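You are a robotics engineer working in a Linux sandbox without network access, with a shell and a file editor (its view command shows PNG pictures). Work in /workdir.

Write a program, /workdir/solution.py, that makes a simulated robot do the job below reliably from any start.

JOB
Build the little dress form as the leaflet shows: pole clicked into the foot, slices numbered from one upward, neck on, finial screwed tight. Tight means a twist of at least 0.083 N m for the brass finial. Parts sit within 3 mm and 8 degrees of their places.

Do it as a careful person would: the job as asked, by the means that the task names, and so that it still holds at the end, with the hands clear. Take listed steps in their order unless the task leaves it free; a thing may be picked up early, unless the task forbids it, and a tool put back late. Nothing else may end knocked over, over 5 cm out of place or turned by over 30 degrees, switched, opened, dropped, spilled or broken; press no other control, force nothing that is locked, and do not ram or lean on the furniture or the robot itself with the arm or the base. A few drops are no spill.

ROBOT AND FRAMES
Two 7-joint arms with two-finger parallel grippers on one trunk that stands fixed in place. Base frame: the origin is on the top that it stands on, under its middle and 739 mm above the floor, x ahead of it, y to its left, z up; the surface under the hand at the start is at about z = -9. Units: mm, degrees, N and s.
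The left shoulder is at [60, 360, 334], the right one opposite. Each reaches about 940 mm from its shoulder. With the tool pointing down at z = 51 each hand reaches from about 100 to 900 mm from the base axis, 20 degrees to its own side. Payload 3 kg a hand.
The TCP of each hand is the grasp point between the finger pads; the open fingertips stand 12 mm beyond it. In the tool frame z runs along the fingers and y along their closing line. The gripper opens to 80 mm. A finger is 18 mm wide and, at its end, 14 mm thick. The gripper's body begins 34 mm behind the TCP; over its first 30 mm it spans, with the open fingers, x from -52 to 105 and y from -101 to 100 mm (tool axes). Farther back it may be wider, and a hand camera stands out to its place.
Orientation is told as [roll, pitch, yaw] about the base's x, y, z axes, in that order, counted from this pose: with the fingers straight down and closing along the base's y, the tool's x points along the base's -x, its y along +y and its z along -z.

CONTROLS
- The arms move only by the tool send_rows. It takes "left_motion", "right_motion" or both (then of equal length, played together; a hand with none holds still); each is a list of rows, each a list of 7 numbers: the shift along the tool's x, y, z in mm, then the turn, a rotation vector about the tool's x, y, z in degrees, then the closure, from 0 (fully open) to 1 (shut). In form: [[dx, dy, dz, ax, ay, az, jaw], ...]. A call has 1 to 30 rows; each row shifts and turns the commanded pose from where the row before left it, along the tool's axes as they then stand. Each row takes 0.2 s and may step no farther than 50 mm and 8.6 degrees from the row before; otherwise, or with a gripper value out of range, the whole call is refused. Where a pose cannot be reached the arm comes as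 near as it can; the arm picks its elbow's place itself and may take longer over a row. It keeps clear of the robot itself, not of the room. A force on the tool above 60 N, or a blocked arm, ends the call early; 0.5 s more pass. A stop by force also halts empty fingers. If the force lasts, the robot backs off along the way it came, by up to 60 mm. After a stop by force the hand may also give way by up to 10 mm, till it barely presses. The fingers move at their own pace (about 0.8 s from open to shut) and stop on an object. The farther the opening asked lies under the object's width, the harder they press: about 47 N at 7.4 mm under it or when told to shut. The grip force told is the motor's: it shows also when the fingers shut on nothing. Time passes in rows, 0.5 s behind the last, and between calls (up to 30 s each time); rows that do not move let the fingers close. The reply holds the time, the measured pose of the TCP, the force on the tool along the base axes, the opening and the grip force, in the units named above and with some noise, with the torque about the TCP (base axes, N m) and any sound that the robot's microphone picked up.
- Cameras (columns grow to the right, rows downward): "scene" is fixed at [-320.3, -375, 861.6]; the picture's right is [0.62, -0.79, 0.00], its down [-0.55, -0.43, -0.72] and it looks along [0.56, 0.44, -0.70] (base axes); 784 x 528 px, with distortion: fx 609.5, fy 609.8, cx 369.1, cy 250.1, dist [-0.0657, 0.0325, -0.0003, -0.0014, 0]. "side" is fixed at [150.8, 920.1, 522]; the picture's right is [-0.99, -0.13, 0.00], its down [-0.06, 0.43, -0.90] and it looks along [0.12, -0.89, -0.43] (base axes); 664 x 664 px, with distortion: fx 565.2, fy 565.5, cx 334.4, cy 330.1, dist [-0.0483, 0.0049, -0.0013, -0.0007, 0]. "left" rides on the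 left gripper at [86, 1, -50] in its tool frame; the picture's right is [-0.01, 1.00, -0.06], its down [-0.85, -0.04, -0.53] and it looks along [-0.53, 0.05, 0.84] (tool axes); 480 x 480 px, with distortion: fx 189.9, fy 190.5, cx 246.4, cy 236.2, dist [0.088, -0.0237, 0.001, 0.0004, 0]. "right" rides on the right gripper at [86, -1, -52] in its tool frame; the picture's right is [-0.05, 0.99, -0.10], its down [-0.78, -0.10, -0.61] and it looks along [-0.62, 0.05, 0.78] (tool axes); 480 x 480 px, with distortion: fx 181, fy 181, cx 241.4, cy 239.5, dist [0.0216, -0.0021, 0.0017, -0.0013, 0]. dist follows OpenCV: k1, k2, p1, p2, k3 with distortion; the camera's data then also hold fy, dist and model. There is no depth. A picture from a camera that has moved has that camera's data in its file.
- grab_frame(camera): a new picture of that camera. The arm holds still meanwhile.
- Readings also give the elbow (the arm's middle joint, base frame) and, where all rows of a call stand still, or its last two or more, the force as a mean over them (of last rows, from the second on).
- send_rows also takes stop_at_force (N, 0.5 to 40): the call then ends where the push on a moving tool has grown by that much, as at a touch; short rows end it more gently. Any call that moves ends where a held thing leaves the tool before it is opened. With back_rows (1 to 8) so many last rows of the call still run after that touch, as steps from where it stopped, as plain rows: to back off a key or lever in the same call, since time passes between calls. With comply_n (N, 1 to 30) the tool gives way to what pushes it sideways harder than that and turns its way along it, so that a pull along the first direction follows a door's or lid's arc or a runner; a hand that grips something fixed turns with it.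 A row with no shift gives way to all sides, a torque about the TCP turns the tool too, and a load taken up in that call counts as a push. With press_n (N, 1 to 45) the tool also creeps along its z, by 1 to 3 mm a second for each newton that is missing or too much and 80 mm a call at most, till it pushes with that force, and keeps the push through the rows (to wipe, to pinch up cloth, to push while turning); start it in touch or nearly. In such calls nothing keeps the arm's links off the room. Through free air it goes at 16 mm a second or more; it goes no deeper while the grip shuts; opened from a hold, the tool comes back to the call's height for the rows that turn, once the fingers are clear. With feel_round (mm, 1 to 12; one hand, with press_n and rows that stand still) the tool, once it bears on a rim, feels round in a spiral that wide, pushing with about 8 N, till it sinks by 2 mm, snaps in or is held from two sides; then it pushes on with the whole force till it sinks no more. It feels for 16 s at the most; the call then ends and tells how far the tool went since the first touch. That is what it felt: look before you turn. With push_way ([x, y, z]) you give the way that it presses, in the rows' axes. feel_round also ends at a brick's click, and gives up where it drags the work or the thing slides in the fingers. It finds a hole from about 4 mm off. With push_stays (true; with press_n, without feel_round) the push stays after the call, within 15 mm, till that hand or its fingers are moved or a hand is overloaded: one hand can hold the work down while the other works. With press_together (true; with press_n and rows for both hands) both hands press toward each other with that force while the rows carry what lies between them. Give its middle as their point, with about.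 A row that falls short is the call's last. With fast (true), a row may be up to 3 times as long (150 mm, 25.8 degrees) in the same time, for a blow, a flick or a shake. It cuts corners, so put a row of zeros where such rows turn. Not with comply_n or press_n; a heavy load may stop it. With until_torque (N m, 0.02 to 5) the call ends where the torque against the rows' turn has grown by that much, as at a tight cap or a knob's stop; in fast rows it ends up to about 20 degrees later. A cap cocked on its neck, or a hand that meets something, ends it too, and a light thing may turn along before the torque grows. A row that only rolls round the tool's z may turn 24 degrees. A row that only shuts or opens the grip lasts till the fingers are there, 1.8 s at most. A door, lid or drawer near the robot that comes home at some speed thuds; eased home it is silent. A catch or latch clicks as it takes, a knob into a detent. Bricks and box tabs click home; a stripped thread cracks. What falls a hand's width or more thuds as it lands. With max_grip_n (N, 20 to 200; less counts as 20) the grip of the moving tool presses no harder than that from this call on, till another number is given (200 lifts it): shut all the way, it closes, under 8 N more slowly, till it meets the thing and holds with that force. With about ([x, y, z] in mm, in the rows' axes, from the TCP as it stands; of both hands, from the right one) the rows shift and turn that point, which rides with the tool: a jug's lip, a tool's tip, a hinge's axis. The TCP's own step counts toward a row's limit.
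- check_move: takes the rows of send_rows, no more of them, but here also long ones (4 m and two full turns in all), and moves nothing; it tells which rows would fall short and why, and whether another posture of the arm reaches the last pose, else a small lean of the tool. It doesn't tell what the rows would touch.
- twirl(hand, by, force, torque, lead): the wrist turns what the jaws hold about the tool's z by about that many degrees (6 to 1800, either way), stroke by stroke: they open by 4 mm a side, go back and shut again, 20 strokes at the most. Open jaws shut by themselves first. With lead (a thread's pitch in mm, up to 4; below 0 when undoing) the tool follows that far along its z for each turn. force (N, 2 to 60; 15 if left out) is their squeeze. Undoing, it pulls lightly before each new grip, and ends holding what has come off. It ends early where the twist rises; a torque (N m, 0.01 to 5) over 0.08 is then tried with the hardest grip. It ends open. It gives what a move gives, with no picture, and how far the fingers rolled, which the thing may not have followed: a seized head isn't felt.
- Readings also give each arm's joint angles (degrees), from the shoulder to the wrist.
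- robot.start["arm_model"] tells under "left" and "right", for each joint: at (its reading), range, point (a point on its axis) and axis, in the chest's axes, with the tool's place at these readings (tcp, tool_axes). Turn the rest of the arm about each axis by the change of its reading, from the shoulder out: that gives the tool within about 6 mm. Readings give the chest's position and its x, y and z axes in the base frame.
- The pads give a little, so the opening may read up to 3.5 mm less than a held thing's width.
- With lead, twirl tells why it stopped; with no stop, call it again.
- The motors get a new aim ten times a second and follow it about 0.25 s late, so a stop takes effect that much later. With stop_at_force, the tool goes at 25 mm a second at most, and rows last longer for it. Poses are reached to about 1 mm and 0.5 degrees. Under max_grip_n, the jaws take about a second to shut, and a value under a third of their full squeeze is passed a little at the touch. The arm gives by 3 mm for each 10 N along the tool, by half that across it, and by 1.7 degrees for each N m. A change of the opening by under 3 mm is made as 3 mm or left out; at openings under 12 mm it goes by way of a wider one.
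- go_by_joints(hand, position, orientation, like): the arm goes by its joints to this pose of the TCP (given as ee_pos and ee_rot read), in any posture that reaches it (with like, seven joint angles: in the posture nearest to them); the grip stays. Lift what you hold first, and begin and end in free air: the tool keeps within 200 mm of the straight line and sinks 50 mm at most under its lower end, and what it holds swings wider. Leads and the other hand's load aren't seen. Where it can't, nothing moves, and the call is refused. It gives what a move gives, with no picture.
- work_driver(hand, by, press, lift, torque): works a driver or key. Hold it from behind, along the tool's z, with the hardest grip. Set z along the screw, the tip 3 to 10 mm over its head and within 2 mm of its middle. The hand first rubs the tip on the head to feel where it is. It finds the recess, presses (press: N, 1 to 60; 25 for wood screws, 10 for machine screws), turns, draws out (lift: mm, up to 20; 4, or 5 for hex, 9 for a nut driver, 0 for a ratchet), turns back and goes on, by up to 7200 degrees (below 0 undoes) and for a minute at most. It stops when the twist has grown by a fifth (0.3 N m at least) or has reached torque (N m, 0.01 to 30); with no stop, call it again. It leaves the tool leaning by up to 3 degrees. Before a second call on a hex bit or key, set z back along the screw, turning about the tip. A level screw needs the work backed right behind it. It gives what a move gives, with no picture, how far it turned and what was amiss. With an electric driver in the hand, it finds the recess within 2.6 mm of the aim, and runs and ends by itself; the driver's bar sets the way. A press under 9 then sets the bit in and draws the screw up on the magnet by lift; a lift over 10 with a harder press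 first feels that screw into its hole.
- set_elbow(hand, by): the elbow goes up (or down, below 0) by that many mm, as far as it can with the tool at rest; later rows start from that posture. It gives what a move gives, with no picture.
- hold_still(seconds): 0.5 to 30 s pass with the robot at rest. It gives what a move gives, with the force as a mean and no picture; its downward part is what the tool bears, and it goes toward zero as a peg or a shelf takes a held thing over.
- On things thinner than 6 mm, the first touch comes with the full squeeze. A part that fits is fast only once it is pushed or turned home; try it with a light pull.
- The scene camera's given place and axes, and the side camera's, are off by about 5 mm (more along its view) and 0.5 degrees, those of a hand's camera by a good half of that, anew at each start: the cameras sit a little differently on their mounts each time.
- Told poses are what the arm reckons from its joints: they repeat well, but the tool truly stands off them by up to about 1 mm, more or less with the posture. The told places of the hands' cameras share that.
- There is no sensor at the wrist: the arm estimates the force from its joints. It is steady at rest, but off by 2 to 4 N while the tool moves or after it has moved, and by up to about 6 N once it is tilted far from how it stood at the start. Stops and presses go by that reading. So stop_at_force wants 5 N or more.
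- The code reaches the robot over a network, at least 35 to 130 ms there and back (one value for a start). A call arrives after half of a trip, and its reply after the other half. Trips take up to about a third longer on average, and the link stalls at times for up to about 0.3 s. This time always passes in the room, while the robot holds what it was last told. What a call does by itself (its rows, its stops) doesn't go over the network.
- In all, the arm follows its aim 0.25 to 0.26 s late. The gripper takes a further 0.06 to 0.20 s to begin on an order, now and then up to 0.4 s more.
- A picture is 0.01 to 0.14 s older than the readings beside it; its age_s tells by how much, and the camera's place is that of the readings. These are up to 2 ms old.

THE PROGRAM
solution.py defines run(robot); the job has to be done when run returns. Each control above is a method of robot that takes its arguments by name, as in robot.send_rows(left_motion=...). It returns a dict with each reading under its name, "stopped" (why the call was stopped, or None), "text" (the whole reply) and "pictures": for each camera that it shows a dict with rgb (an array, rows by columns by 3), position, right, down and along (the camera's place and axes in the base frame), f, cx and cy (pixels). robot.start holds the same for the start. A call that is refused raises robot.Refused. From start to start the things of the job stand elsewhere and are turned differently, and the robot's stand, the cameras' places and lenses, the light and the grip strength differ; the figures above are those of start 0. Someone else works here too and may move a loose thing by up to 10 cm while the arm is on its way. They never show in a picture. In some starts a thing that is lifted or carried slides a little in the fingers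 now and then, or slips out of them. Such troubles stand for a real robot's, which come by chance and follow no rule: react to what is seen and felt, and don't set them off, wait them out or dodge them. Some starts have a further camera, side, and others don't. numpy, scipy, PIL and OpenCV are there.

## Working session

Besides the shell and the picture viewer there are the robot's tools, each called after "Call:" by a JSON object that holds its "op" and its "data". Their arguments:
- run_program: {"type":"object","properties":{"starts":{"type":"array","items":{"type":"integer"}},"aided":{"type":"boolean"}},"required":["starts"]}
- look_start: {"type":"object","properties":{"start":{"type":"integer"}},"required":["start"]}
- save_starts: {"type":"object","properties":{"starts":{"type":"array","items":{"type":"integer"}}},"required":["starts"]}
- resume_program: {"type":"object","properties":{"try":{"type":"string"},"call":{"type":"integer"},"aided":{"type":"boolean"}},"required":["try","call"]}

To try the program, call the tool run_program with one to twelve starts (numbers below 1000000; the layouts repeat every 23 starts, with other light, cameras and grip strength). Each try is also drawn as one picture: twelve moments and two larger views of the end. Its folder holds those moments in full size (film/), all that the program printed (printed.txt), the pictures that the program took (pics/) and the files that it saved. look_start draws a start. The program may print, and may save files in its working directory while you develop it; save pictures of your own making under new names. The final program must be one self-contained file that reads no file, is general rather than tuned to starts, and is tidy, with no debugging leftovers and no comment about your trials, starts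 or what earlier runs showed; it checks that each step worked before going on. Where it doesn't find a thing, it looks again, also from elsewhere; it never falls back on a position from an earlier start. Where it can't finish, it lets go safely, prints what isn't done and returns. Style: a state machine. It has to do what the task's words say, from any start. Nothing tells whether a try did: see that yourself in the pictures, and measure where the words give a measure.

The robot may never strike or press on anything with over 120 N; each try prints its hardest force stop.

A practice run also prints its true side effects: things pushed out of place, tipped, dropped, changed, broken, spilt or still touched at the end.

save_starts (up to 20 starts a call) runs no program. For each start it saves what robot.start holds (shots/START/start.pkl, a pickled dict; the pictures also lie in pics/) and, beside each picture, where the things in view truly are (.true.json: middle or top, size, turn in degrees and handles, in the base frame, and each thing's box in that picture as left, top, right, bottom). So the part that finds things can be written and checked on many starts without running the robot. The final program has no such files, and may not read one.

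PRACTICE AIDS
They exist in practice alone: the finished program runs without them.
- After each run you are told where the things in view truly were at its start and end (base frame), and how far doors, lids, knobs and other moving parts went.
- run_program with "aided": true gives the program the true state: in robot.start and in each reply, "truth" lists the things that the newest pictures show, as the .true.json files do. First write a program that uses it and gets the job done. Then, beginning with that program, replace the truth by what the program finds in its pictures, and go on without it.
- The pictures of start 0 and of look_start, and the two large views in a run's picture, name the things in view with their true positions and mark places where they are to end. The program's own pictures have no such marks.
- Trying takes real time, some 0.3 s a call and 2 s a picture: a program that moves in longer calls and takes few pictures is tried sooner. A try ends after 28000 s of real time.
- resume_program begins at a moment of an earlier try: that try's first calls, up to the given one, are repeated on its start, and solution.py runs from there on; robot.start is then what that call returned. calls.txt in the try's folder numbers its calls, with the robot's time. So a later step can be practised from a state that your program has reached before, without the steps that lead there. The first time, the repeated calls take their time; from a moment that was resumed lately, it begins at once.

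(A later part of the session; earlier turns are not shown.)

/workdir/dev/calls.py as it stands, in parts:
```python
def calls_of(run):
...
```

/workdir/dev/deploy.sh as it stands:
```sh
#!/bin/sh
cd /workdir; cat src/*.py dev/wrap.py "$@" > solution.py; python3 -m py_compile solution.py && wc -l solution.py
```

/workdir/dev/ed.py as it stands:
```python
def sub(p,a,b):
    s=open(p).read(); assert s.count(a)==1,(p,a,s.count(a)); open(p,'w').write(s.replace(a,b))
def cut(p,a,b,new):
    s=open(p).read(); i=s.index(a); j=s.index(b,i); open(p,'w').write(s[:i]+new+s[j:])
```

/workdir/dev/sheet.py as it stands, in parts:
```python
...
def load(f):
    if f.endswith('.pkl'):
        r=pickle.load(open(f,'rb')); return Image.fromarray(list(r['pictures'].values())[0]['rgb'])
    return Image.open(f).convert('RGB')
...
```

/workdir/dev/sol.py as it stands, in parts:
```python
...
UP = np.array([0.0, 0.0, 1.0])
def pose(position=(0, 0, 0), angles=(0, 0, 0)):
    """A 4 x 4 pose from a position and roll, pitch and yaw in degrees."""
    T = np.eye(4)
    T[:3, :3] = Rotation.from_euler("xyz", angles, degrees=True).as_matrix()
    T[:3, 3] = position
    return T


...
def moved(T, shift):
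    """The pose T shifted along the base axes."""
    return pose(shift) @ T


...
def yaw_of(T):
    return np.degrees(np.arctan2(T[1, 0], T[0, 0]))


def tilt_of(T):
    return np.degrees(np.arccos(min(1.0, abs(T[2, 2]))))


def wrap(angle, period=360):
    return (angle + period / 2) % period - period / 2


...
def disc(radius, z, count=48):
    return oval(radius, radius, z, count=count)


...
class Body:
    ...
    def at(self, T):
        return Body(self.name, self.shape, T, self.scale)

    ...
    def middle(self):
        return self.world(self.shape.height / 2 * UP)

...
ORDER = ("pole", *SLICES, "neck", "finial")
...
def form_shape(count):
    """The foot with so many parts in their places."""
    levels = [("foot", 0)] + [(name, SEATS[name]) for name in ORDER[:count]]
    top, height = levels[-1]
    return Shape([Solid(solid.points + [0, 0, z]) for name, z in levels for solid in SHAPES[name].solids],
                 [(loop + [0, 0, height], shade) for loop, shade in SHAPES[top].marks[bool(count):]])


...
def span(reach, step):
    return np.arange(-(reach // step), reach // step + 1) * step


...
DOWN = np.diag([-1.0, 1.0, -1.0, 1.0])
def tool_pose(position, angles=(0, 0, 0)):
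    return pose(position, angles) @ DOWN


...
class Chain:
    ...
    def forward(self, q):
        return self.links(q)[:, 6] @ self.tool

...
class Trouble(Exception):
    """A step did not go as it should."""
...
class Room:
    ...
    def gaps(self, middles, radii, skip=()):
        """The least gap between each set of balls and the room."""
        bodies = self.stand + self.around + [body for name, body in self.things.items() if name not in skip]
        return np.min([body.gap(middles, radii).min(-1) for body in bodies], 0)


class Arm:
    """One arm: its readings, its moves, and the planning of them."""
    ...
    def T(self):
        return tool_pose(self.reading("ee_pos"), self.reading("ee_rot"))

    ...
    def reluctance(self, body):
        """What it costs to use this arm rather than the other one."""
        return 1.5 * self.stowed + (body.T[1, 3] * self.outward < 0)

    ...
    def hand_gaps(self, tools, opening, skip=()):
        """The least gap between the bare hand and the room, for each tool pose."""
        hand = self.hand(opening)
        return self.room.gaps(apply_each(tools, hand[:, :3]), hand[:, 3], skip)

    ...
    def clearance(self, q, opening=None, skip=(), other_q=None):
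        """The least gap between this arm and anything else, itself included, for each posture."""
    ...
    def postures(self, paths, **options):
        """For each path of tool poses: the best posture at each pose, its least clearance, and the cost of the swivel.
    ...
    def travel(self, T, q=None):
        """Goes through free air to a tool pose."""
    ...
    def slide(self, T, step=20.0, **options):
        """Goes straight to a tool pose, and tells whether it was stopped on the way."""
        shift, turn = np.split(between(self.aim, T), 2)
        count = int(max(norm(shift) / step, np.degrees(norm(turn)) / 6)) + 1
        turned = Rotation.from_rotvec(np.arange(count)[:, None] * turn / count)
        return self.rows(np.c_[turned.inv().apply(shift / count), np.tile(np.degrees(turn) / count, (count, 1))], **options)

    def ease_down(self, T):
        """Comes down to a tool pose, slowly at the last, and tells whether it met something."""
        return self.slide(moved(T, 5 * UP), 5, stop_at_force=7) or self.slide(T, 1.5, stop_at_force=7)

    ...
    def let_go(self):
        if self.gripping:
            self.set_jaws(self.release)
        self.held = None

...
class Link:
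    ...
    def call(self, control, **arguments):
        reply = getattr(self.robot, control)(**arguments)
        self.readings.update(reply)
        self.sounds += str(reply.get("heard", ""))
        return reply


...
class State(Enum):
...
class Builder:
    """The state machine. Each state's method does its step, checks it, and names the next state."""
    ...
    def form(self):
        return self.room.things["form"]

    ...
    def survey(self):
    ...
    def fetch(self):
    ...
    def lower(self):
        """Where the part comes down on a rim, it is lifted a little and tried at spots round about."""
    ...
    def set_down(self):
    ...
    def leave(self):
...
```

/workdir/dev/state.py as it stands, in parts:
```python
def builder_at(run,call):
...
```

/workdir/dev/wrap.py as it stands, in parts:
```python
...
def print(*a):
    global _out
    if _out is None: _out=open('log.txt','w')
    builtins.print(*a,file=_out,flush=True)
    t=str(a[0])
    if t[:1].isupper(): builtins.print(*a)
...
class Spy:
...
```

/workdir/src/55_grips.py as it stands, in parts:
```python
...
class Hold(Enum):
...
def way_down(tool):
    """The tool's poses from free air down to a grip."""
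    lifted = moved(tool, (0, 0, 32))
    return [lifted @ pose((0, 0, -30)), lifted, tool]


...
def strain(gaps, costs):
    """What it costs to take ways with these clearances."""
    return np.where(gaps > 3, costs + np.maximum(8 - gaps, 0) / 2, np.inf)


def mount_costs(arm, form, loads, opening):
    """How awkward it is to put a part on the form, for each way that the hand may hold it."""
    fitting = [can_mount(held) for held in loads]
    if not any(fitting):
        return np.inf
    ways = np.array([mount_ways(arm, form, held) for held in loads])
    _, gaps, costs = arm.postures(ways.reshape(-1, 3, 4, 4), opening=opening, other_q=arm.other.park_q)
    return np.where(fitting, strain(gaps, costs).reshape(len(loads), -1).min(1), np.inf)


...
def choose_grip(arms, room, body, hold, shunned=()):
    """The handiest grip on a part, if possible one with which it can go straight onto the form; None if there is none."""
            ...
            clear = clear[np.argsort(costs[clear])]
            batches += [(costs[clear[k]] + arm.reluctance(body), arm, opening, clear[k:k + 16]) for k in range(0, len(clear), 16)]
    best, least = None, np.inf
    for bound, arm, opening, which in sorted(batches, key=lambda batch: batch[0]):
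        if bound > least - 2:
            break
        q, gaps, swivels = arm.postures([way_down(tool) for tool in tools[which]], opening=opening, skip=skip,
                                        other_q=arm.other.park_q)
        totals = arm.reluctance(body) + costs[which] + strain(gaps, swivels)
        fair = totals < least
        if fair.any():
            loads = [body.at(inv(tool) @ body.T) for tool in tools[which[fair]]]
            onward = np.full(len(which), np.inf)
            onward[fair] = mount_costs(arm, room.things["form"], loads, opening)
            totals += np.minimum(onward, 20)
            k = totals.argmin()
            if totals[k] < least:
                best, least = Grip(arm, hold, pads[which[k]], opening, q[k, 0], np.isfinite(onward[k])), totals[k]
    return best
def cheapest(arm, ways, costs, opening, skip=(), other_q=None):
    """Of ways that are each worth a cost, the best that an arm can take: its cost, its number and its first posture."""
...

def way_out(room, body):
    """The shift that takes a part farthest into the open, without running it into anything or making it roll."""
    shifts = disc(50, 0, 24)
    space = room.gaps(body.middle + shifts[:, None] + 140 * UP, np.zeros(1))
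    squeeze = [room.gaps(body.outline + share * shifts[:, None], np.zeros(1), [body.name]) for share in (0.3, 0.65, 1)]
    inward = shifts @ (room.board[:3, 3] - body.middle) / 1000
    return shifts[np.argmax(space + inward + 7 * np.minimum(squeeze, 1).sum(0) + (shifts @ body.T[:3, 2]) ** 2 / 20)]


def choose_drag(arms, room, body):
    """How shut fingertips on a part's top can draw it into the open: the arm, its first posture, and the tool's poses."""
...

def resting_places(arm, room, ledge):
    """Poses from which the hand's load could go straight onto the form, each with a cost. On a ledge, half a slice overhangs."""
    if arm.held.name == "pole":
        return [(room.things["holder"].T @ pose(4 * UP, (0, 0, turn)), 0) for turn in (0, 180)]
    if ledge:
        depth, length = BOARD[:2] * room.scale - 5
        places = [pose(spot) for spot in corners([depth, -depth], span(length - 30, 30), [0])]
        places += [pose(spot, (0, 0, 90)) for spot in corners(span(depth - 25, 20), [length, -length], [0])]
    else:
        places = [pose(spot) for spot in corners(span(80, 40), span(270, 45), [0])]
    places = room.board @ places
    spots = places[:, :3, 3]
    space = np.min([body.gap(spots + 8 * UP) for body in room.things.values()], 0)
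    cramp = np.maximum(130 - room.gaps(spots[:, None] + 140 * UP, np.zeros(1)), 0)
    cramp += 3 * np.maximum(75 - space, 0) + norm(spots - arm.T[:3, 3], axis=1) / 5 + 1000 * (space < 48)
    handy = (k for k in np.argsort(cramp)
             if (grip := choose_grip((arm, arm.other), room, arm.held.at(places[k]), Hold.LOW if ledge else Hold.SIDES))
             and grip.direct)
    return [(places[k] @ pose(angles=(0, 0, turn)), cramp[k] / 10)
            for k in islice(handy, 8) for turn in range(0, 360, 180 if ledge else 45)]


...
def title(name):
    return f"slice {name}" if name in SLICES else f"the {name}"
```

```bash
cd /workdir && cat > dev/flipx.py <<'E'
def run(robot):
    try:
        b=Builder(Spy(robot)); b.survey(); b.count=2
        b.arms=b.arms[:1]; b.fetch(); arm=b.arm
        def hop(q):
            q=np.array(q,float); T=arm.chain.forward(q[None])[0]
            gap=arm.clearance(arm.q+np.linspace(0,1,60)[:,None]*(q-arm.q)).min()
            if gap<0: print('not clear',gap); return False
            try: r=b.link.call("go_by_joints",hand=arm.side,position=T[:3,3].tolist(),orientation=Rotation.from_matrix((T@DOWN)[:3,:3]).as_euler("xyz",degrees=True).tolist(),like=q.tolist())
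            except robot.Refused: return False
            arm.aim=T; return True
        home=tool_pose((300,200,250))
        for stuck in ([60.8,-14.0,18.2,172.3,-143.4,5.6,-200.6],[69.8,-16.5,3.7,169.7,-149.3,-0.7,-209.9],[92.8,-5.7,-15.8,168.4,-158.3,9.8,-198.5]):
            arm.travel(home)
            ok=hop([41,-23,20,160,-151,-17,-207]) and hop([60,-5,6,162,-162,4,-195]) and hop(stuck)
            print('in:',ok,arm.T[:3,3].round(),arm.q.round(),'gripping',arm.gripping)
            goal=np.array([7.,14,0,142,51,99,17])
            try: arm.travel(arm.chain.forward(goal[None])[0],goal); print('out:',arm.T[:3,3].round(),'gripping',arm.gripping)
            except Trouble as t: print('stuck:',t); arm.refused=[]
        b.leave()
    except Exception: print(traceback.format_exc())
E
dev/deploy.sh dev/flipx.py
```

```text
2221 solution.py
```

Call:
{"op": "run_program", "data": {"starts": [1161], "aided": true}}

```text
start 1161: the program ran to its end; ended at 119 s after 59 calls; force stops 0; side effects: none; picture: runs/096_start1161/film.png
truly, at the start (base frame, mm): iron foot middle [343.0, -45.0, 27.0], turned -171.0 degrees; number one slice middle [334.0, 76.0, 6.0], turned 137.0 degrees; number two slice middle [204.0, 91.0, 6.0], turned -121.0 degrees; number three slice middle [196.0, -92.0, 4.0], turned -113.0 degrees; number four slice middle [396.0, 290.0, 6.0], turned -101.0 degrees; number five slice middle [450.0, -6.0, 6.0], turned -115.0 degrees; number six slice middle [383.0, -226.0, 6.0], turned 121.0 degrees; number seven slice middle [523.0, -337.0, 6.0], turned -112.0 degrees; number eight slice middle [276.0, -320.0, 6.0], turned 44.0 degrees; wooden neck middle [454.0, 175.0, 7.0], turned 111.0 degrees; flat pole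 middle [462.0, -162.0, 91.0], turned 95.0 degrees; brass finial middle [412.0, 183.0, 13.0], turned 108.0 degrees; leaflet middle [622.0, -43.0, 125.0], turned -84.0 degrees; blue work board middle [358.0, -62.0, 8.0], turned -85.0 degrees
truly, at the end (base frame, mm): iron foot middle [343.0, -45.0, 27.0], turned -171.0 degrees; number one slice middle [334.0, 76.0, 6.0], turned 137.0 degrees; number two slice middle [333.0, 206.0, 6.0], turned 50.0 degrees; number three slice middle [196.0, -92.0, 4.0], turned -113.0 degrees; number four slice middle [396.0, 290.0, 6.0], turned -101.0 degrees; number five slice middle [450.0, -6.0, 6.0], turned -115.0 degrees; number six slice middle [383.0, -226.0, 6.0], turned 121.0 degrees; number seven slice middle [523.0, -338.0, 6.0], turned -112.0 degrees; number eight slice middle [276.0, -320.0, 6.0], turned 44.0 degrees; wooden neck middle [454.0, 175.0, 7.0], turned 111.0 degrees; flat pole middle [462.0, -162.0, 91.0], turned 95.0 degrees; brass finial middle [412.0, 183.0, 13.0], turned 108.0 degrees
```

```bash
cd /workdir && cp dev/keep/final_w15a.py solution.py; tail -32 $(ls -d runs/*_start1161 | tail -1)/log.txt | cut -c1-170
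```

```text
   slice 1 [0.9  0.92 0.96]
   slice 6 [0.88 0.93 0.98]
   slice 4 [0.92 0.95 0.98]
   slice 8 [0.86 0.84 0.99]
   slice 2 [0.85 0.95 1.  ]
   slice 6 [0.73 0.68 0.64]
   guess neck [415.28 184.63   4.87] [0.36, 0.37]
   guess finial [412.32 183.12  12.77] [0.79, 0.59]
   guess neck [453.87 175.34   6.45] [0.94, 0.66]
   pole [0.81]
   studs [0.48]
   eyes [array([ 1.31,  2.13, -0.93]), array([-2.33, -0.55,  2.76])] scale 1.063 cpu 20 {3: 7}
   err mean [ 0.08  0.12 -0.21] max [0.48 0.62 0.51]
fetch 2 call 27 pic 10 t 42.5
   recognise 2 0.88
   reads [0.34 0.88 0.35 0.63 0.33 0.7  0.39 0.75] 1.0
   load 1 0.83 [ -0.24   0.55 -13.52]
   held left [ -0.24   0.55 -13.52] [  -0.1   -0.  -179.9] w 55.6 tool [203.5  90.8  74.4] [   0.     0.5 -121. ]
   !refused 42 go_by_joints it found no way there; nothing moved
in: False [300. 200. 250.] [ 33. -43.   1. 170.   1.  53.  33.] gripping True
out: [322. 157. 197.] gripping True
   !refused 45 go_by_joints it found no way there; nothing moved
in: False [300. 201. 250.] [ 33. -43.   0. 170.   0.  53.  34.] gripping True
out: [322. 157. 198.] gripping True
   !refused 48 go_by_joints it found no way there; nothing moved
in: False [300. 200. 250.] [ 33. -43.   0. 170.   0.  53.  33.] gripping True
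out: [322. 156. 198.] gripping True
leave 2 call 49 pic 12 t 98.6
set_down 2 call 49 pic 12 t 98.6
   ! 53 send_rows ['stopped in row 6 (left hand): the force on the tool changed by as much as was asked; the c']
   recognise 2 0.89
   reads [0.26 0.9  0.28 0.62 0.26 0.7  0.3  0.76] 1.0
```

```bash
cd /workdir && cp dev/keep/src_w15a/50_room.py src/50_room.py && timeout 570 ./py <<'E'
import glob
tot=0
for f in sorted(glob.glob('/workdir/runs/0[6-9]*/log.pkl')):
    run=f.split('/')[-2]
    try: C=calls_of(run)
    except Exception as e: continue
    for i in range(2,len(C)-1):
        if C[i][3][0]=='fetch' and C[i+1][3][0] in('line_up','set_down') and C[i][0]=='grab_frame':
            s=C[i][1]['camera']; r=C[i-1][2]
            if isinstance(r,str): continue
            q=r[s+'_joint angles']; tot+=1
            if abs(q[4])>90:
                ref=0
                for j in range(i+1,len(C)):
                    if C[j][3][0] in('fetch','survey','lower'): break
                    ref+=isinstance(C[j][2],str)
                print(run,i,ORDER[C[i][3][1]['count']],np.round(r[s+'_ee_pos']),np.round(q[3:6]),'refused',ref,C[j][3][0])
print(tot)
E
```

```text
061_start1078 108 3 [117.  30.  68.] [159. 123.  16.] refused 0 lower
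061_start1082 195 8 [ 473. -365.   87.] [149. 122.  12.] refused 0 fetch
062_start1088 174 6 [ 283. -244.   73.] [170. 106.   1.] refused 0 lower
063_start1101 101 3 [118.  29.  69.] [159. 123.  16.] refused 0 lower
063_start1105 236 8 [ 473. -366.   87.] [148. 122.  12.] refused 0 fetch
063_start1118 142 3 [266. 123.  88.] [ 169. -109.   42.] refused 0 fetch
064_start1107 240 8 [ 486. -184.   83.] [143. 104.  15.] refused 0 fetch
085_start1160 404 5 [ 351. -118.   94.] [ 154. -122.   12.] refused 0 lower
085_start1160 651 8 [ 380. -166.   86.] [157.  94.  18.] refused 0 survey
085_start1160 746 8 [241. 234.  83.] [117. 108.  22.] refused 0 fetch
085_start1160 1032 finial [ 433. -126.   74.] [145. -96.   7.] refused 0 survey
085_start1162 268 2 [293. 310.  70.] [ 95. 136.  11.] refused 0 fetch
085_start1162 606 6 [ 385. -419.   83.] [163.  95.  24.] refused 0 lower
085_start1165 750 8 [ 488. -365.   79.] [147. 114.  14.] refused 0 fetch
087_start1155 793 8 [ 458. -126.   78.] [ 140. -116.   12.] refused 0 survey
087_start1158 283 3 [ 435. -345.   78.] [156.  99.  18.] refused 5 fetch
087_start1158 724 8 [ 222. -118.   83.] [ 137. -106.   24.] refused 0 fetch
087_start1161 304 4 [ 378. -158.   70.] [151. 136.  12.] refused 0 fetch
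087_start1161 547 7 [ 372. -168.   71.] [154. 123.  14.] refused 6 fetch
094_start1156 362 5 [ 387. -195.   69.] [156. 148.  22.] refused 0 lower
094_start1159 369 3 [439. 221.  73.] [150. 114.  14.] refused 0 survey
094_start1161 360 4 [ 399. -191.   72.] [152. 123.  12.] refused 0 fetch
094_start1161 445 5 [ 67. 110.  66.] [ 170. -157.   16.] refused 24 survey
094_start1161 519 5 [ 87. 111.  65.] [ 170. -150.   17.] refused 50 set_down
094_start1163 840 8 [ 440. -135.   84.] [ 143. -124.   10.] refused 0 survey
094_start1163 969 8 [ 351. -363.   82.] [170.  98.  33.] refused 0 fetch
825
```

```bash
cd /workdir && python3 - <<'E'
exec(open('dev/ed.py').read())
p='src/55_grips.py'
if 'folded' not in open(p).read():
  sub(p,'''        totals = arm.reluctance(body) + costs[which] + strain(gaps, swivels)
''','''        totals = arm.reluctance(body) + costs[which] + strain(gaps, swivels)
        totals[folded_up(q[:, 0])] = np.inf
''')
  sub(p,'''def mount_costs(''','''def folded_up(q):
    """Whether in each posture the elbow is fully bent and the wrist turned over: the arm cannot unfold so with a load."""
    return (np.abs(q[:, 3]) > 164) & (np.abs(q[:, 4]) > 115)


def mount_costs(''')
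E
timeout 570 ./py <<'E'
import time
B=builder_at('094_start1161',434); b=B.room.things[5]
for k in range(3):
    print('at',b.middle.round())
    for h in (Hold.SIDES,Hold.SNUG,Hold.WALL):
        t=time.time(); g=choose_grip(B.arms,B.room,b,h); print('  ',h, g and (g.arm.side,g.q.round()),round(time.time()-t,1))
    try: arm,q,w=choose_drag(B.arms,B.room,b); print('   drag',arm.side,q.round(),w[2][:3,3].round(),w[3][:3,3].round())
    except Trouble as e: print(e)
    b.T=moved(b.T,way_out(B.room,b))
C=calls_of('094_start1163'); i=[i for i in range(1,len(C)) if C[i][3][0]=='recover' and C[i][3][1]['count']==10][-1]
B=builder_at('094_start1163',i); b=B.room.things['finial']; print('finial',b.middle.round(),b.T[:3,2].round(2),way_out(B.room,b).round())
for pitches in (span(48,16),span(72,8)):
    ways=[]
    for pitch,yaw in product(pitches,range(0,360,10)):
        tool=tool_pose(b.middle+8*UP,(0,pitch,yaw))@pose((9*np.sign(pitch),0,-12)); ways.append((pitch,yaw,way_down(tool)))
    for arm in B.arms:
        ok=[w for w in ways if arm.hand_gaps(np.array([w[2][-1]]),0,['finial'])[0]>3]
        q,g,_=arm.postures([w[2] for w in ok],opening=0,skip=['finial'],other_q=arm.other.park_q)
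        print(arm.side,len(ok),[(ok[k][0],ok[k][1],round(g[k])) for k in np.argsort(-g)[:6]])
E
```

```text
at [72. 94. -0.]
   Hold.SIDES ('right', array([  28.,   42.,   60.,  129.,  -48.,   60., -154.])) 1.3
   Hold.SNUG ('right', array([  28.,   42.,   60.,  129.,  -48.,   60., -154.])) 1.2
   Hold.WALL ('right', array([ 82.,  25.,   0., 125.,  28.,  52.,  56.])) 0.3
   drag left [ 101.   -3.    0.  170.  114.    6. -132.] [69. 90. 21.] [112. 115.  21.]
at [115. 119.  -0.]
   Hold.SIDES ('left', array([  78.,    3.,    0.,  164.,   -4.,   40., -180.])) 1.2
   Hold.SNUG ('left', array([  78.,    3.,    0.,  164.,   -4.,   40., -180.])) 1.6
   Hold.WALL ('right', array([ 76.,  17.,   0., 140.,  56.,  35.,  16.])) 0.4
   drag left [ 90.  -3.   0. 169. 131.   4.  40.] [114. 114.  21.] [150.  79.  21.]
at [150.  84.  -0.]
   Hold.SIDES ('left', array([  79.,    6.,    0.,  159.,  -24.,   40., -191.])) 1.1
   Hold.SNUG ('right', array([  81.,   25.,    0.,  126.,  -10.,   56., -188.])) 1.6
   Hold.WALL ('right', array([ 70.,  15.,   0., 144.,  53.,  36.,  12.])) 0.6
   drag left [ 70.  -1.   0. 165.  16.  31.  15.] [146.  88.  21.] [146.  38.  21.]
finial [220.  -1.  18.] [-0.  0.  1.] [-50.   0.   0.]
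left 15 [(np.int64(-32), 30, 7), (np.int64(-32), 40, 6), (np.int64(-32), 50, 6), (np.int64(-32), 320, 6), (np.int64(48), 260, 4), (np.int64(-32), 60, 3)]
right 15 [(np.int64(-32), 40, 6), (np.int64(-32), 330, 6), (np.int64(-32), 50, 6), (np.int64(-32), 320, 6), (np.int64(48), 120, 3), (np.int64(48), 260, 2)]
left 46 [(np.int64(-40), 20, 9), (np.int64(64), 270, 8), (np.int64(-32), 30, 7), (np.int64(64), 260, 7), (np.int64(-40), 340, 7), (np.int64(-40), 30, 7)]
right 49 [(np.int64(-40), 20, 9), (np.int64(-40), 350, 8), (np.int64(64), 270, 8), (np.int64(64), 260, 7), (np.int64(-40), 340, 7), (np.int64(-40), 30, 7)]
```

```bash
cd /workdir && python3 - <<'E'
exec(open('dev/ed.py').read())
p='src/55_grips.py'
s=open(p).read()
if 'def way_out' in s:
    a=s.index('def way_out'); b=s.index('def resting_places')
    s=s[:a]+'''def ways_out(room, body):
    """The shifts that take a part farthest into the open, without running it into anything or making it roll; the best first."""
    shifts = disc(50, 0, 24)
    space = room.gaps(body.middle + shifts[:, None] + 140 * UP, np.zeros(1))
    squeeze = [room.gaps(body.outline + share * shifts[:, None], np.zeros(1), [body.name]) for share in (0.3, 0.65, 1)]
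    inward = shifts @ (room.board[:3, 3] - body.middle) / 1000
    merits = space + inward + 7 * np.minimum(squeeze, 1).sum(0) + (shifts @ body.T[:3, 2]) ** 2 / 20
    return shifts[np.argsort(-merits)[:8]]


def choose_drag(arms, room, body):
    """How shut fingertips on a part's top can draw it into the open: the arm, its first posture, and the tool's poses."""
    for shift in ways_out(room, body) if body.middle[2] < room.board[2, 3] + 45 else []:
        ways, costs = [], []
        for ahead in (0, 0.15, 0.3):
            plumb = body.middle + ahead * shift + np.outer(span(50, 0.5), UP)
            for top, pitch, yaw in product(plumb[body.gap(plumb) < -4][-1:] + 4 * UP, span(48, 16), range(0, 360, 20)):
                tool = tool_pose(top, (0, pitch, yaw)) @ pose((9 * np.sign(pitch), 0, -12))
                ways.append([*way_down(tool), moved(tool, shift)])
                costs.append(abs(pitch) / 16 + 5 * ahead)
        choices = [(*cheapest(arm, ways, costs, 0, [body.name], arm.other.park_q), arm) for arm in arms]
        _, k, q, arm = min(choices, key=lambda choice: choice[0])
        if k is not None:
            return arm, q, ways[k]
    raise Trouble(f"no hand can get at {title(body.name)}")


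'''+s[b:]
    open(p,'w').write(s)
E
grep -n "way_out" src/*.py; timeout 570 ./py <<'E'
import time
C=calls_of('094_start1163'); i=[i for i in range(1,len(C)) if C[i][3][0]=='recover' and C[i][3][1]['count']==10][-1]
B=builder_at('094_start1163',i); b=B.room.things['finial']; print('finial',b.middle.round(),ways_out(B.room,b).round().tolist())
for k in range(4):
    t=time.time()
    try: arm,q,w=choose_drag(B.arms,B.room,b); print('   drag',arm.side,q.round(),w[2][:3,3].round(),w[3][:3,3].round(),round(time.time()-t,1))
    except Trouble as e: print(e); break
    b.T=moved(b.T,(w[3]-w[2])[:3,3]); g=choose_grip(B.arms,B.room,b,Hold.SIDES); print(b.middle.round(), g and (g.arm.side,g.direct))
    if g: break
E
```

```text
finial [220.  -1.  18.] [[-50.0, 0.0, 0.0], [-48.0, -13.0, 0.0], [-48.0, 13.0, 0.0], [-43.0, -25.0, 0.0], [-43.0, 25.0, 0.0], [-13.0, -48.0, 0.0], [-25.0, 43.0, 0.0], [-13.0, 48.0, 0.0]]
   drag left [ 77.  29.   0. 120. -18.  77. -12.] [213.  -8.  31.] [169. -33.  31.] 3.9
[176. -26.  18.] ('right', np.True_)
```

```bash
cd /workdir && cat > dev/placex.py <<'E'
# lays one part on an awkward spot once the pole is in
SPOTS=[((382,-170),8,(476,-172),36),((289,6),'finial',(220,-1),None),((291,-13),3,(265,150),60)]
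_next=Builder.next_part
def next_part(self):
    global resting_places
    state=_next(self)
    if self.count==1:
        for foot,name,spot,yaw in SPOTS:
            if norm(self.form.T[:2,3]-foot)<6:
                keep=resting_places; self.count=ORDER.index(name)
                try:
                    s=State.FETCH
                    for _ in range(14):
                        try: s=getattr(self,s.name.lower())()
                        except Trouble as t: print('placing:',t); self.setbacks+=1; s=State.RECOVER
                        if s is State.LINE_UP: break
                    resting_places=lambda arm,room,ledge:[(pose([*spot,room.board[2,3]],(0,0,y)),0) for y in (range(0,360,20) if yaw is None else (yaw,yaw+180))]
                    self.set_down(); print('Placed',name,self.room.things[name].middle.round() if name in self.room.things else '?')
                except Trouble as t: print('placing:',t)
                resting_places=keep; self.count=0; _next(self)
        return State.SURVEY
    return state
Builder.next_part=next_part
E
dev/deploy.sh dev/placex.py
```

```text
2223 solution.py
```

Call:
{"op": "run_program", "data": {"starts": [1159,1163,1173], "aided": true}}

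```text
start 1159: the program ran to its end; ended at 823 s after 495 calls; force stops 0; side effects: none; picture: runs/097_start1159/film.png
truly, at the start (base frame, mm): iron foot middle [382.0, -170.0, 26.0], turned -93.0 degrees; number one slice middle [446.0, 27.0, 6.0], turned 91.0 degrees; number two slice middle [265.0, -166.0, 6.0], turned 117.0 degrees; number three slice middle [229.0, 67.0, 6.0], turned 104.0 degrees; number four slice middle [383.0, 218.0, 1.0], turned -24.0 degrees; number five slice middle [381.0, -287.0, 6.0], turned -14.0 degrees; number six slice middle [369.0, -36.0, 6.0], turned -115.0 degrees; number seven slice middle [406.0, -413.0, 6.0], turned -3.0 degrees; number eight slice middle [559.0, -432.0, 5.0], turned 19.0 degrees; wooden neck middle [453.0, 104.0, 7.0], turned 129.0 degrees; flat pole middle [476.0, -249.0, 86.0], turned -86.0 degrees; brass finial middle [281.0, 173.0, 11.0], turned -40.0 degrees; leaflet middle [636.0, -98.0, 126.0], turned -84.0 degrees; blue work board middle [375.0, -156.0, 8.0], turned -84.0 degrees
truly, at the end (base frame, mm): iron foot middle [383.0, -170.0, 26.0], turned -130.0 degrees; number one slice middle [383.0, -170.0, 61.0], turned 50.0 degrees; number two slice middle [384.0, -170.0, 76.0], turned 50.0 degrees; number three slice middle [384.0, -170.0, 91.0], turned 49.0 degrees; number four slice middle [383.0, -170.0, 106.0], turned 50.0 degrees; number five slice middle [383.0, -170.0, 120.0], turned 49.0 degrees; number six slice middle [384.0, -170.0, 135.0], turned -128.0 degrees; number seven slice middle [383.0, -170.0, 150.0], turned 51.0 degrees; number eight slice middle [383.0, -170.0, 166.0], turned -130.0 degrees; wooden neck middle [384.0, -169.0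, 182.0], turned 50.0 degrees; flat pole middle [383.0, -170.0, 116.0], turned 50.0 degrees; brass finial middle [383.0, -170.0, 206.0], turned 156.0 degrees
SURVEY: the right arm was stopped on its way: stopped (right hand): the held thing left the tool; the commanded pose is now the measured one
FETCH: slice 8 did not come up
The finial has taken a twist of at least 0.13 N m.
The dress form is built.

start 1163: the program ran to its end; ended at 968 s after 571 calls; force stops 0; side effects: none; picture: runs/097_start1163/film.png
truly, at the start (base frame, mm): iron foot middle [289.0, 6.0, 32.0], turned -179.0 degrees; number one slice middle [376.0, -186.0, 11.0], turned -156.0 degrees; number two slice middle [370.0, 328.0, 11.0], turned 165.0 degrees; number three slice middle [162.0, -4.0, 11.0], turned 179.0 degrees; number four slice middle [447.0, 188.0, 11.0], turned -167.0 degrees; number five slice middle [226.0, 352.0, 11.0], turned 132.0 degrees; number six slice middle [165.0, -146.0, 11.0], turned -124.0 degrees; number seven slice middle [320.0, 178.0, 11.0], turned 100.0 degrees; number eight slice middle [400.0, -312.0, 11.0], turned 73.0 degrees; wooden neck middle [300.0, 277.0, 12.0], turned 12.0 degrees; flat pole middle [393.0, -96.0, 96.0], turned 81.0 degrees; brass finial middle [463.0, 338.0, 18.0], turned -42.0 degrees; leaflet middle [592.0, 19.0, 130.0], turned -98.0 degrees; blue work board middle [316.0, 27.0, 13.0], turned -99.0 degrees
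truly, at the end (base frame, mm): iron foot middle [287.0, 10.0, 32.0], turned -179.0 degrees; number one slice middle [286.0, 10.0, 69.0], turned -179.0 degrees; number two slice middle [287.0, 10.0, 85.0], turned -178.0 degrees; number three slice middle [287.0, 9.0, 101.0], turned -180.0 degrees; number four slice middle [287.0, 10.0, 117.0], turned -178.0 degrees; number five slice middle [287.0, 10.0, 132.0], turned -180.0 degrees; number six slice middle [286.0, 9.0, 148.0], turned -179.0 degrees; number seven slice middle [286.0, 10.0, 164.0], turned 2.0 degrees; number eight slice middle [286.0, 10.0, 180.0], turned -179.0 degrees; wooden neck middle [286.0, 10.0, 197.0], turned 1.0 degrees; flat pole middle [287.0, 10.0, 128.0], turned -179.0 degrees; brass finial middle [287.0, 10.0, 223.0], turned -108.0 degrees
LOWER: slice 1 did not go onto the form
LOWER: slice 1 did not go onto the form
LOWER: slice 1 did not go onto the form
FETCH: slice 3 did not come up
FETCH: the finial is not where it was
The finial has taken a twist of at least 0.19 N m.
The dress form is built.

start 1173: the program ran to its end; ended at 943 s after 535 calls; force stops 0; side effects: none; picture: runs/097_start1173/film.png
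truly, at the start (base frame, mm): iron foot middle [291.0, -13.0, 24.0], turned -95.0 degrees; number one slice middle [263.0, -360.0, 2.0], turned 82.0 degrees; number two slice middle [271.0, -119.0, 5.0], turned -117.0 degrees; number three slice middle [125.0, 56.0, -1.0], turned 97.0 degrees; number four slice middle [334.0, 298.0, 5.0], turned -1.0 degrees; number five slice middle [387.0, 18.0, 5.0], turned -6.0 degrees; number six slice middle [376.0, 141.0, 5.0], turned 179.0 degrees; number seven slice middle [219.0, 293.0, 5.0], turned -166.0 degrees; number eight slice middle [153.0, -220.0, 5.0], turned 77.0 degrees; wooden neck middle [485.0, 309.0, 3.0], turned -7.0 degrees; flat pole middle [359.0, -116.0, 84.0], turned 79.0 degrees; brass finial middle [440.0, 288.0, 11.0], turned -16.0 degrees; leaflet middle [557.0, -68.0, 124.0], turned -102.0 degrees; orange t-shirt middle [359.0, 520.0, 22.0], its own corners (two of the hem, then the upper outer ends) [[366.0, 484.0, -2.0], [374.0, 510.0, -7.0], [453.0, 560.0, -8.0], [254.0, 512.0, -7.0]], the middle of its top edge [349.0, 566.0, -7.0], 21% lying open; blue work board middle [292.0, 2.0, 6.0], turned -101.0 degrees; red tape gun middle [331.0, 729.0, 20.0], turned 13.0 degrees
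truly, at the end (base frame, mm): iron foot middle [291.0, -13.0, 24.0], turned -102.0 degrees; number one slice middle [290.0, -13.0, 59.0], turned 79.0 degrees; number two slice middle [291.0, -13.0, 74.0], turned -101.0 degrees; number three slice middle [291.0, -13.0, 89.0], turned -99.0 degrees; number four slice middle [291.0, -13.0, 103.0], turned 79.0 degrees; number five slice middle [291.0, -13.0, 118.0], turned 79.0 degrees; number six slice middle [291.0, -12.0, 133.0], turned 79.0 degrees; number seven slice middle [291.0, -13.0, 148.0], turned -101.0 degrees; number eight slice middle [291.0, -12.0, 163.0], turned 79.0 degrees; wooden neck middle [291.0, -13.0, 179.0], turned 79.0 degrees; flat pole middle [291.0, -13.0, 114.0], turned 79.0 degrees; brass finial middle [291.0, -13.0, 203.0], turned 49.0 degrees
Placed 3 [265. 150.   4.]
LINE_UP: the right arm was stopped on its way: stopped (right hand): the held thing left the tool; the commanded pose is now the measured one
The finial has taken a twist of at least 0.19 N m.
The dress form is built.
```

```bash
cd /workdir && cp dev/keep/final_w15a.py solution.py; for s in 1159 1163 1173; do echo $s; grep -h "^drag\|^set_down\|Placed" runs/097_start$s/log.txt | cut -c1-100; done
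```

```text
1159
set_down 8 call 64 pic 16 t 123.9
set_down 8 call 252 pic 58 t 421.4
1163
set_down finial call 61 pic 16 t 114.0
set_down 1 call 105 pic 29 t 200.0
set_down 8 call 304 pic 72 t 513.7
1173
set_down 3 call 77 pic 18 t 141.6
Placed 3 [265. 150.   4.]
set_down 8 call 307 pic 71 t 547.7
set_down neck call 347 pic 78 t 613.3
```

```bash
cd /workdir && for s in 1159 1163; do echo "== $s"; cat runs/097_start$s/printed.txt | cut -c1-150; n=$(grep -n "^set_down" runs/097_start$s/log.txt | head -1 | cut -d: -f1); tail -n +$n runs/097_start$s/log.txt | grep -v "^   slice\|guess\|reads\|! [0-9]* send" | cut -c1-140 | head -$([ $s = 1159 ] && echo 10 || echo 26); done
```

```text
== 1159
SURVEY: the right arm was stopped on its way: stopped (right hand): the held thing left the tool; the commanded pose is now the measured one
FETCH: slice 8 did not come up
The finial has taken a twist of at least 0.13 N m.
The dress form is built.
set_down 8 call 64 pic 16 t 123.9
placing: no place to lay slice 8 down
survey 1 call 64 pic 16 t 123.9
   ! 68 go_by_joints ['heard: thud', 'stopped (right hand): the held thing left the tool; the commanded pose is now the measured']
   eyes [array([ 4.31,  0.84, -2.37]), array([-1.44,  0.08,  2.55])] scale 1.001 cpu 0 {'finial': 18}
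   err mean [-0.35 -0.18  0.49] max [0.71 0.65 1.1 ]
SURVEY: the right arm was stopped on its way: stopped (right hand): the held thing left the tool; the commanded pose is now the measured one
recover 1 call 68 pic 17 t 134.5
   recognise 1 0.81
fetch 1 call 71 pic 18 t 137.8
== 1163
LOWER: slice 1 did not go onto the form
LOWER: slice 1 did not go onto the form
LOWER: slice 1 did not go onto the form
FETCH: slice 3 did not come up
FETCH: the finial is not where it was
The finial has taken a twist of at least 0.19 N m.
The dress form is built.
set_down finial call 61 pic 16 t 114.0
placing: no place to lay the finial down
survey 1 call 61 pic 16 t 114.0
   eyes [array([ 1.11, -1.9 , -1.75]), array([-0.09,  0.6 , -3.45])] scale 1.064 cpu 22 {3: 9}
   err mean [-0.33 -0.43  0.21] max [0.75 0.91 1.17]
line_up 1 call 83 pic 26 t 150.9
   load 1 0.35 [ -6.1   -0.19 -12.19]
   load 2 0.76 [  0.44  -0.03 -17.3 ]
   form 0.75 tip 0.67 [ 0.15 -0.02  0.17]
   held left [  0.44  -0.03 -17.3 ] [  0.6  -0.1 101.4] w 26.7 tool [288.6   6.2 246.6] [ 0.  -0.5 -9.9]
   hover off [ 0.09  0.16 11.58] form [288.75   5.52   3.76] 1.7 [[289.0, 6.0, 32.0], -179.0]
lower 1 call 87 pic 27 t 180.0
   lowered 2.1 [0. 0.] off [ 0.51 -0.32]
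LOWER: slice 1 did not go onto the form
recover 1 call 89 pic 27 t 181.9
line_up 1 call 91 pic 27 t 184.6
   load 1 0.73 [  0.59  -0.03 -17.36]
   load 2 0.71 [  0.66  -0.03 -17.4 ]
   form 0.71 tip 0.65 [0.02 0.18 0.17]
   held left [  0.59  -0.03 -17.36] [  0.    0.  101.5] w 26.7 tool [287.8   7.2 247.5] [ -0.1   0.2 -10.8]
   hover off [ 0.05 -0.21 12.23] form [287.88   6.88   3.95] 0.5 [[288.0, 7.0, 32.0], -179.0]
lower 1 call 94 pic 28 t 187.6
   lowered 1.9 [0. 0.] off [-0.11 -0.26]
LOWER: slice 1 did not go onto the form
recover 1 call 96 pic 28 t 189.5
line_up 1 call 98 pic 28 t 192.2
```

```bash
cd /workdir && cat > dev/placex.py <<'E'
# lays one part on an awkward spot while the form is still low
SPOTS=[((382,-170),1,8,(476,-172),range(0,360,12)),((289,6),4,'finial',(220,-1),range(0,360,10))]
def lay_way(arm,spot,yaws):
    tools,costs=[],[]
    for yaw,drop,lean in product(yaws,(2,8,16),(0,10,-10,20,-20)):
        tool=pose([*spot,arm.room.board[2,3]+drop],(0,0,yaw))@inv(arm.held.T)@pose(angles=(0,lean,0))
        tool=moved(tool,np.r_[spot-arm.held.at(tool@arm.held.T).middle[:2],abs(lean)/2*(arm.held.name==8)])
        tools.append(tool); costs.append(drop+abs(lean)/2+(arm.held.name==8)*abs(wrap(2*(yaw-36)))/10)
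    _,k,q=cheapest(arm,[way_down(t) for t in tools],costs,arm.release)
    return (None,None) if k is None else (tools[k],q)
_next=Builder.next_part
def next_part(self):
    state=_next(self); n=self.count
    for foot,when,name,spot,yaws in SPOTS:
        if n==when and norm(self.form.T[:2,3]-foot)<6:
            self.count=ORDER.index(name); s=State.FETCH
            for _ in range(14):
                try: s=getattr(self,s.name.lower())()
                except Trouble as t: print('Dropped? placing:',t); self.setbacks+=1; s=State.RECOVER
                if s is State.LINE_UP: break
            arm=self.arm; tool,q=lay_way(arm,spot,yaws)
            if tool is None: raise RuntimeError('no placing')
            free,lifted,down=way_down(tool)
            arm.travel(free,q); arm.slide(lifted,5); arm.ease_down(down); arm.let_go(); arm.slide(lifted); arm.slide(free)
            print('Dropped (placed)',name)
            self.count=n-1; _next(self)
            return State.SURVEY
    return state
Builder.next_part=next_part
E
timeout 550 ./py <<'E'
exec(open('/workdir/dev/placex.py').read())
B=builder_at('097_start1159',65); t,q=lay_way(B.arm,SPOTS[0][3],SPOTS[0][4]); print(B.arm.held.name, None if t is None else (t[:3,3].round(),round(tilt_of(t)),round(yaw_of(t@B.arm.held.T))))
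B=builder_at('097_start1163',62)
for k in (1,2,3): B.room.things.pop(k,None)
B.form.shape=form_shape(4)
t,q=lay_way(B.arm,SPOTS[1][3],SPOTS[1][4]); print(B.arm.held.name, None if t is None else (t[:3,3].round(),round(tilt_of(t))))
E
```

```text
8 (array([ 473., -175.,   19.]), 20, -144)
finial None
```

```bash
cd /workdir && timeout 550 ./py <<'E'
exec(open('/workdir/dev/placex.py').read())
C=calls_of('094_start1163'); i=[i for i in range(1,len(C)) if C[i][3][0]=='recover' and C[i][3][1]['count']==10][-1]
A=builder_at('094_start1163',i); b=A.room.things['finial']
B=builder_at('097_start1163',62); B.form.shape=form_shape(0)
for spot in ((222,24),(225,32),(228,38),(228,-28),(233,-36)):
    b.T[:2,3]=spot
    g=[choose_grip(A.arms,A.room,b,h) is not None for h in (Hold.SIDES,Hold.SNUG)]
    try: arm,q,w=choose_drag(A.arms,A.room,b); d=(w[3]-w[2])[:2,3].round()
    except Trouble as e: d=None
    print(spot,'grip',g,'drag',d,'can place',lay_way(B.arm,spot,range(0,360,10))[0] is not None)
E
```

```text
(222, 24) grip [False, False] drag [-48.  13.] can place True
(225, 32) grip [False, False] drag [-48.  13.] can place True
(228, 38) grip [True, False] drag [-50.   0.] can place True
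(228, -28) grip [True, False] drag [-48. -13.] can place True
(233, -36) grip [True, False] drag [-13. -48.] can place True
```

```bash
cd /workdir && python3 - <<'E'
s=open('dev/placex.py').read()
s=s[:s.index('_next=Builder.next_part')].replace("((289,6),4,'finial',(220,-1)","((289,6),0,'finial',(222,24)")
s+='''_fetch=Builder.fetch; _did=[]
def fetch(self):
    n=self.count
    for foot,when,name,spot,yaws in SPOTS:
        if not _did and n==when and norm(self.form.T[:2,3]-foot)<6:
            _did.append(1); self.count=ORDER.index(name); s=State.FETCH
            for _ in range(14):
                try: s=getattr(self,s.name.lower())()
                except Trouble as t: print('Dropped? placing:',t); self.setbacks+=1; s=State.RECOVER
                if s is State.LINE_UP: break
            arm=self.arm; tool,q=lay_way(arm,spot,yaws)
            if tool is None: raise RuntimeError('no placing')
            free,lifted,down=way_down(tool)
            arm.travel(free,q); arm.slide(lifted,5); arm.ease_down(down); arm.let_go(); arm.slide(lifted); arm.slide(free)
            print('Dropped (placed)',name)
            self.count=n-1; self.next_part()
            return State.SURVEY
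    return _fetch(self)
Builder.fetch=fetch
# elsewhere: sideways grips on slice 3 are made to fail, so that the other holds get their turn
_clasp=Arm.clasp; _B=[]
_init=Builder.__init__
def init(self,robot): _init(self,robot); _B.append(self)
Builder.__init__=init
def clasp(self,opening,squeeze):
    b=_B[0]
    if b.part==3 and not _did and b.tried[-1].hold in (Hold.SIDES,Hold.SNUG): return False
    return _clasp(self,opening,squeeze)
Arm.clasp=clasp
'''
open('dev/placex.py','w').write(s)
E
dev/deploy.sh dev/placex.py
```

```text
2239 solution.py
```

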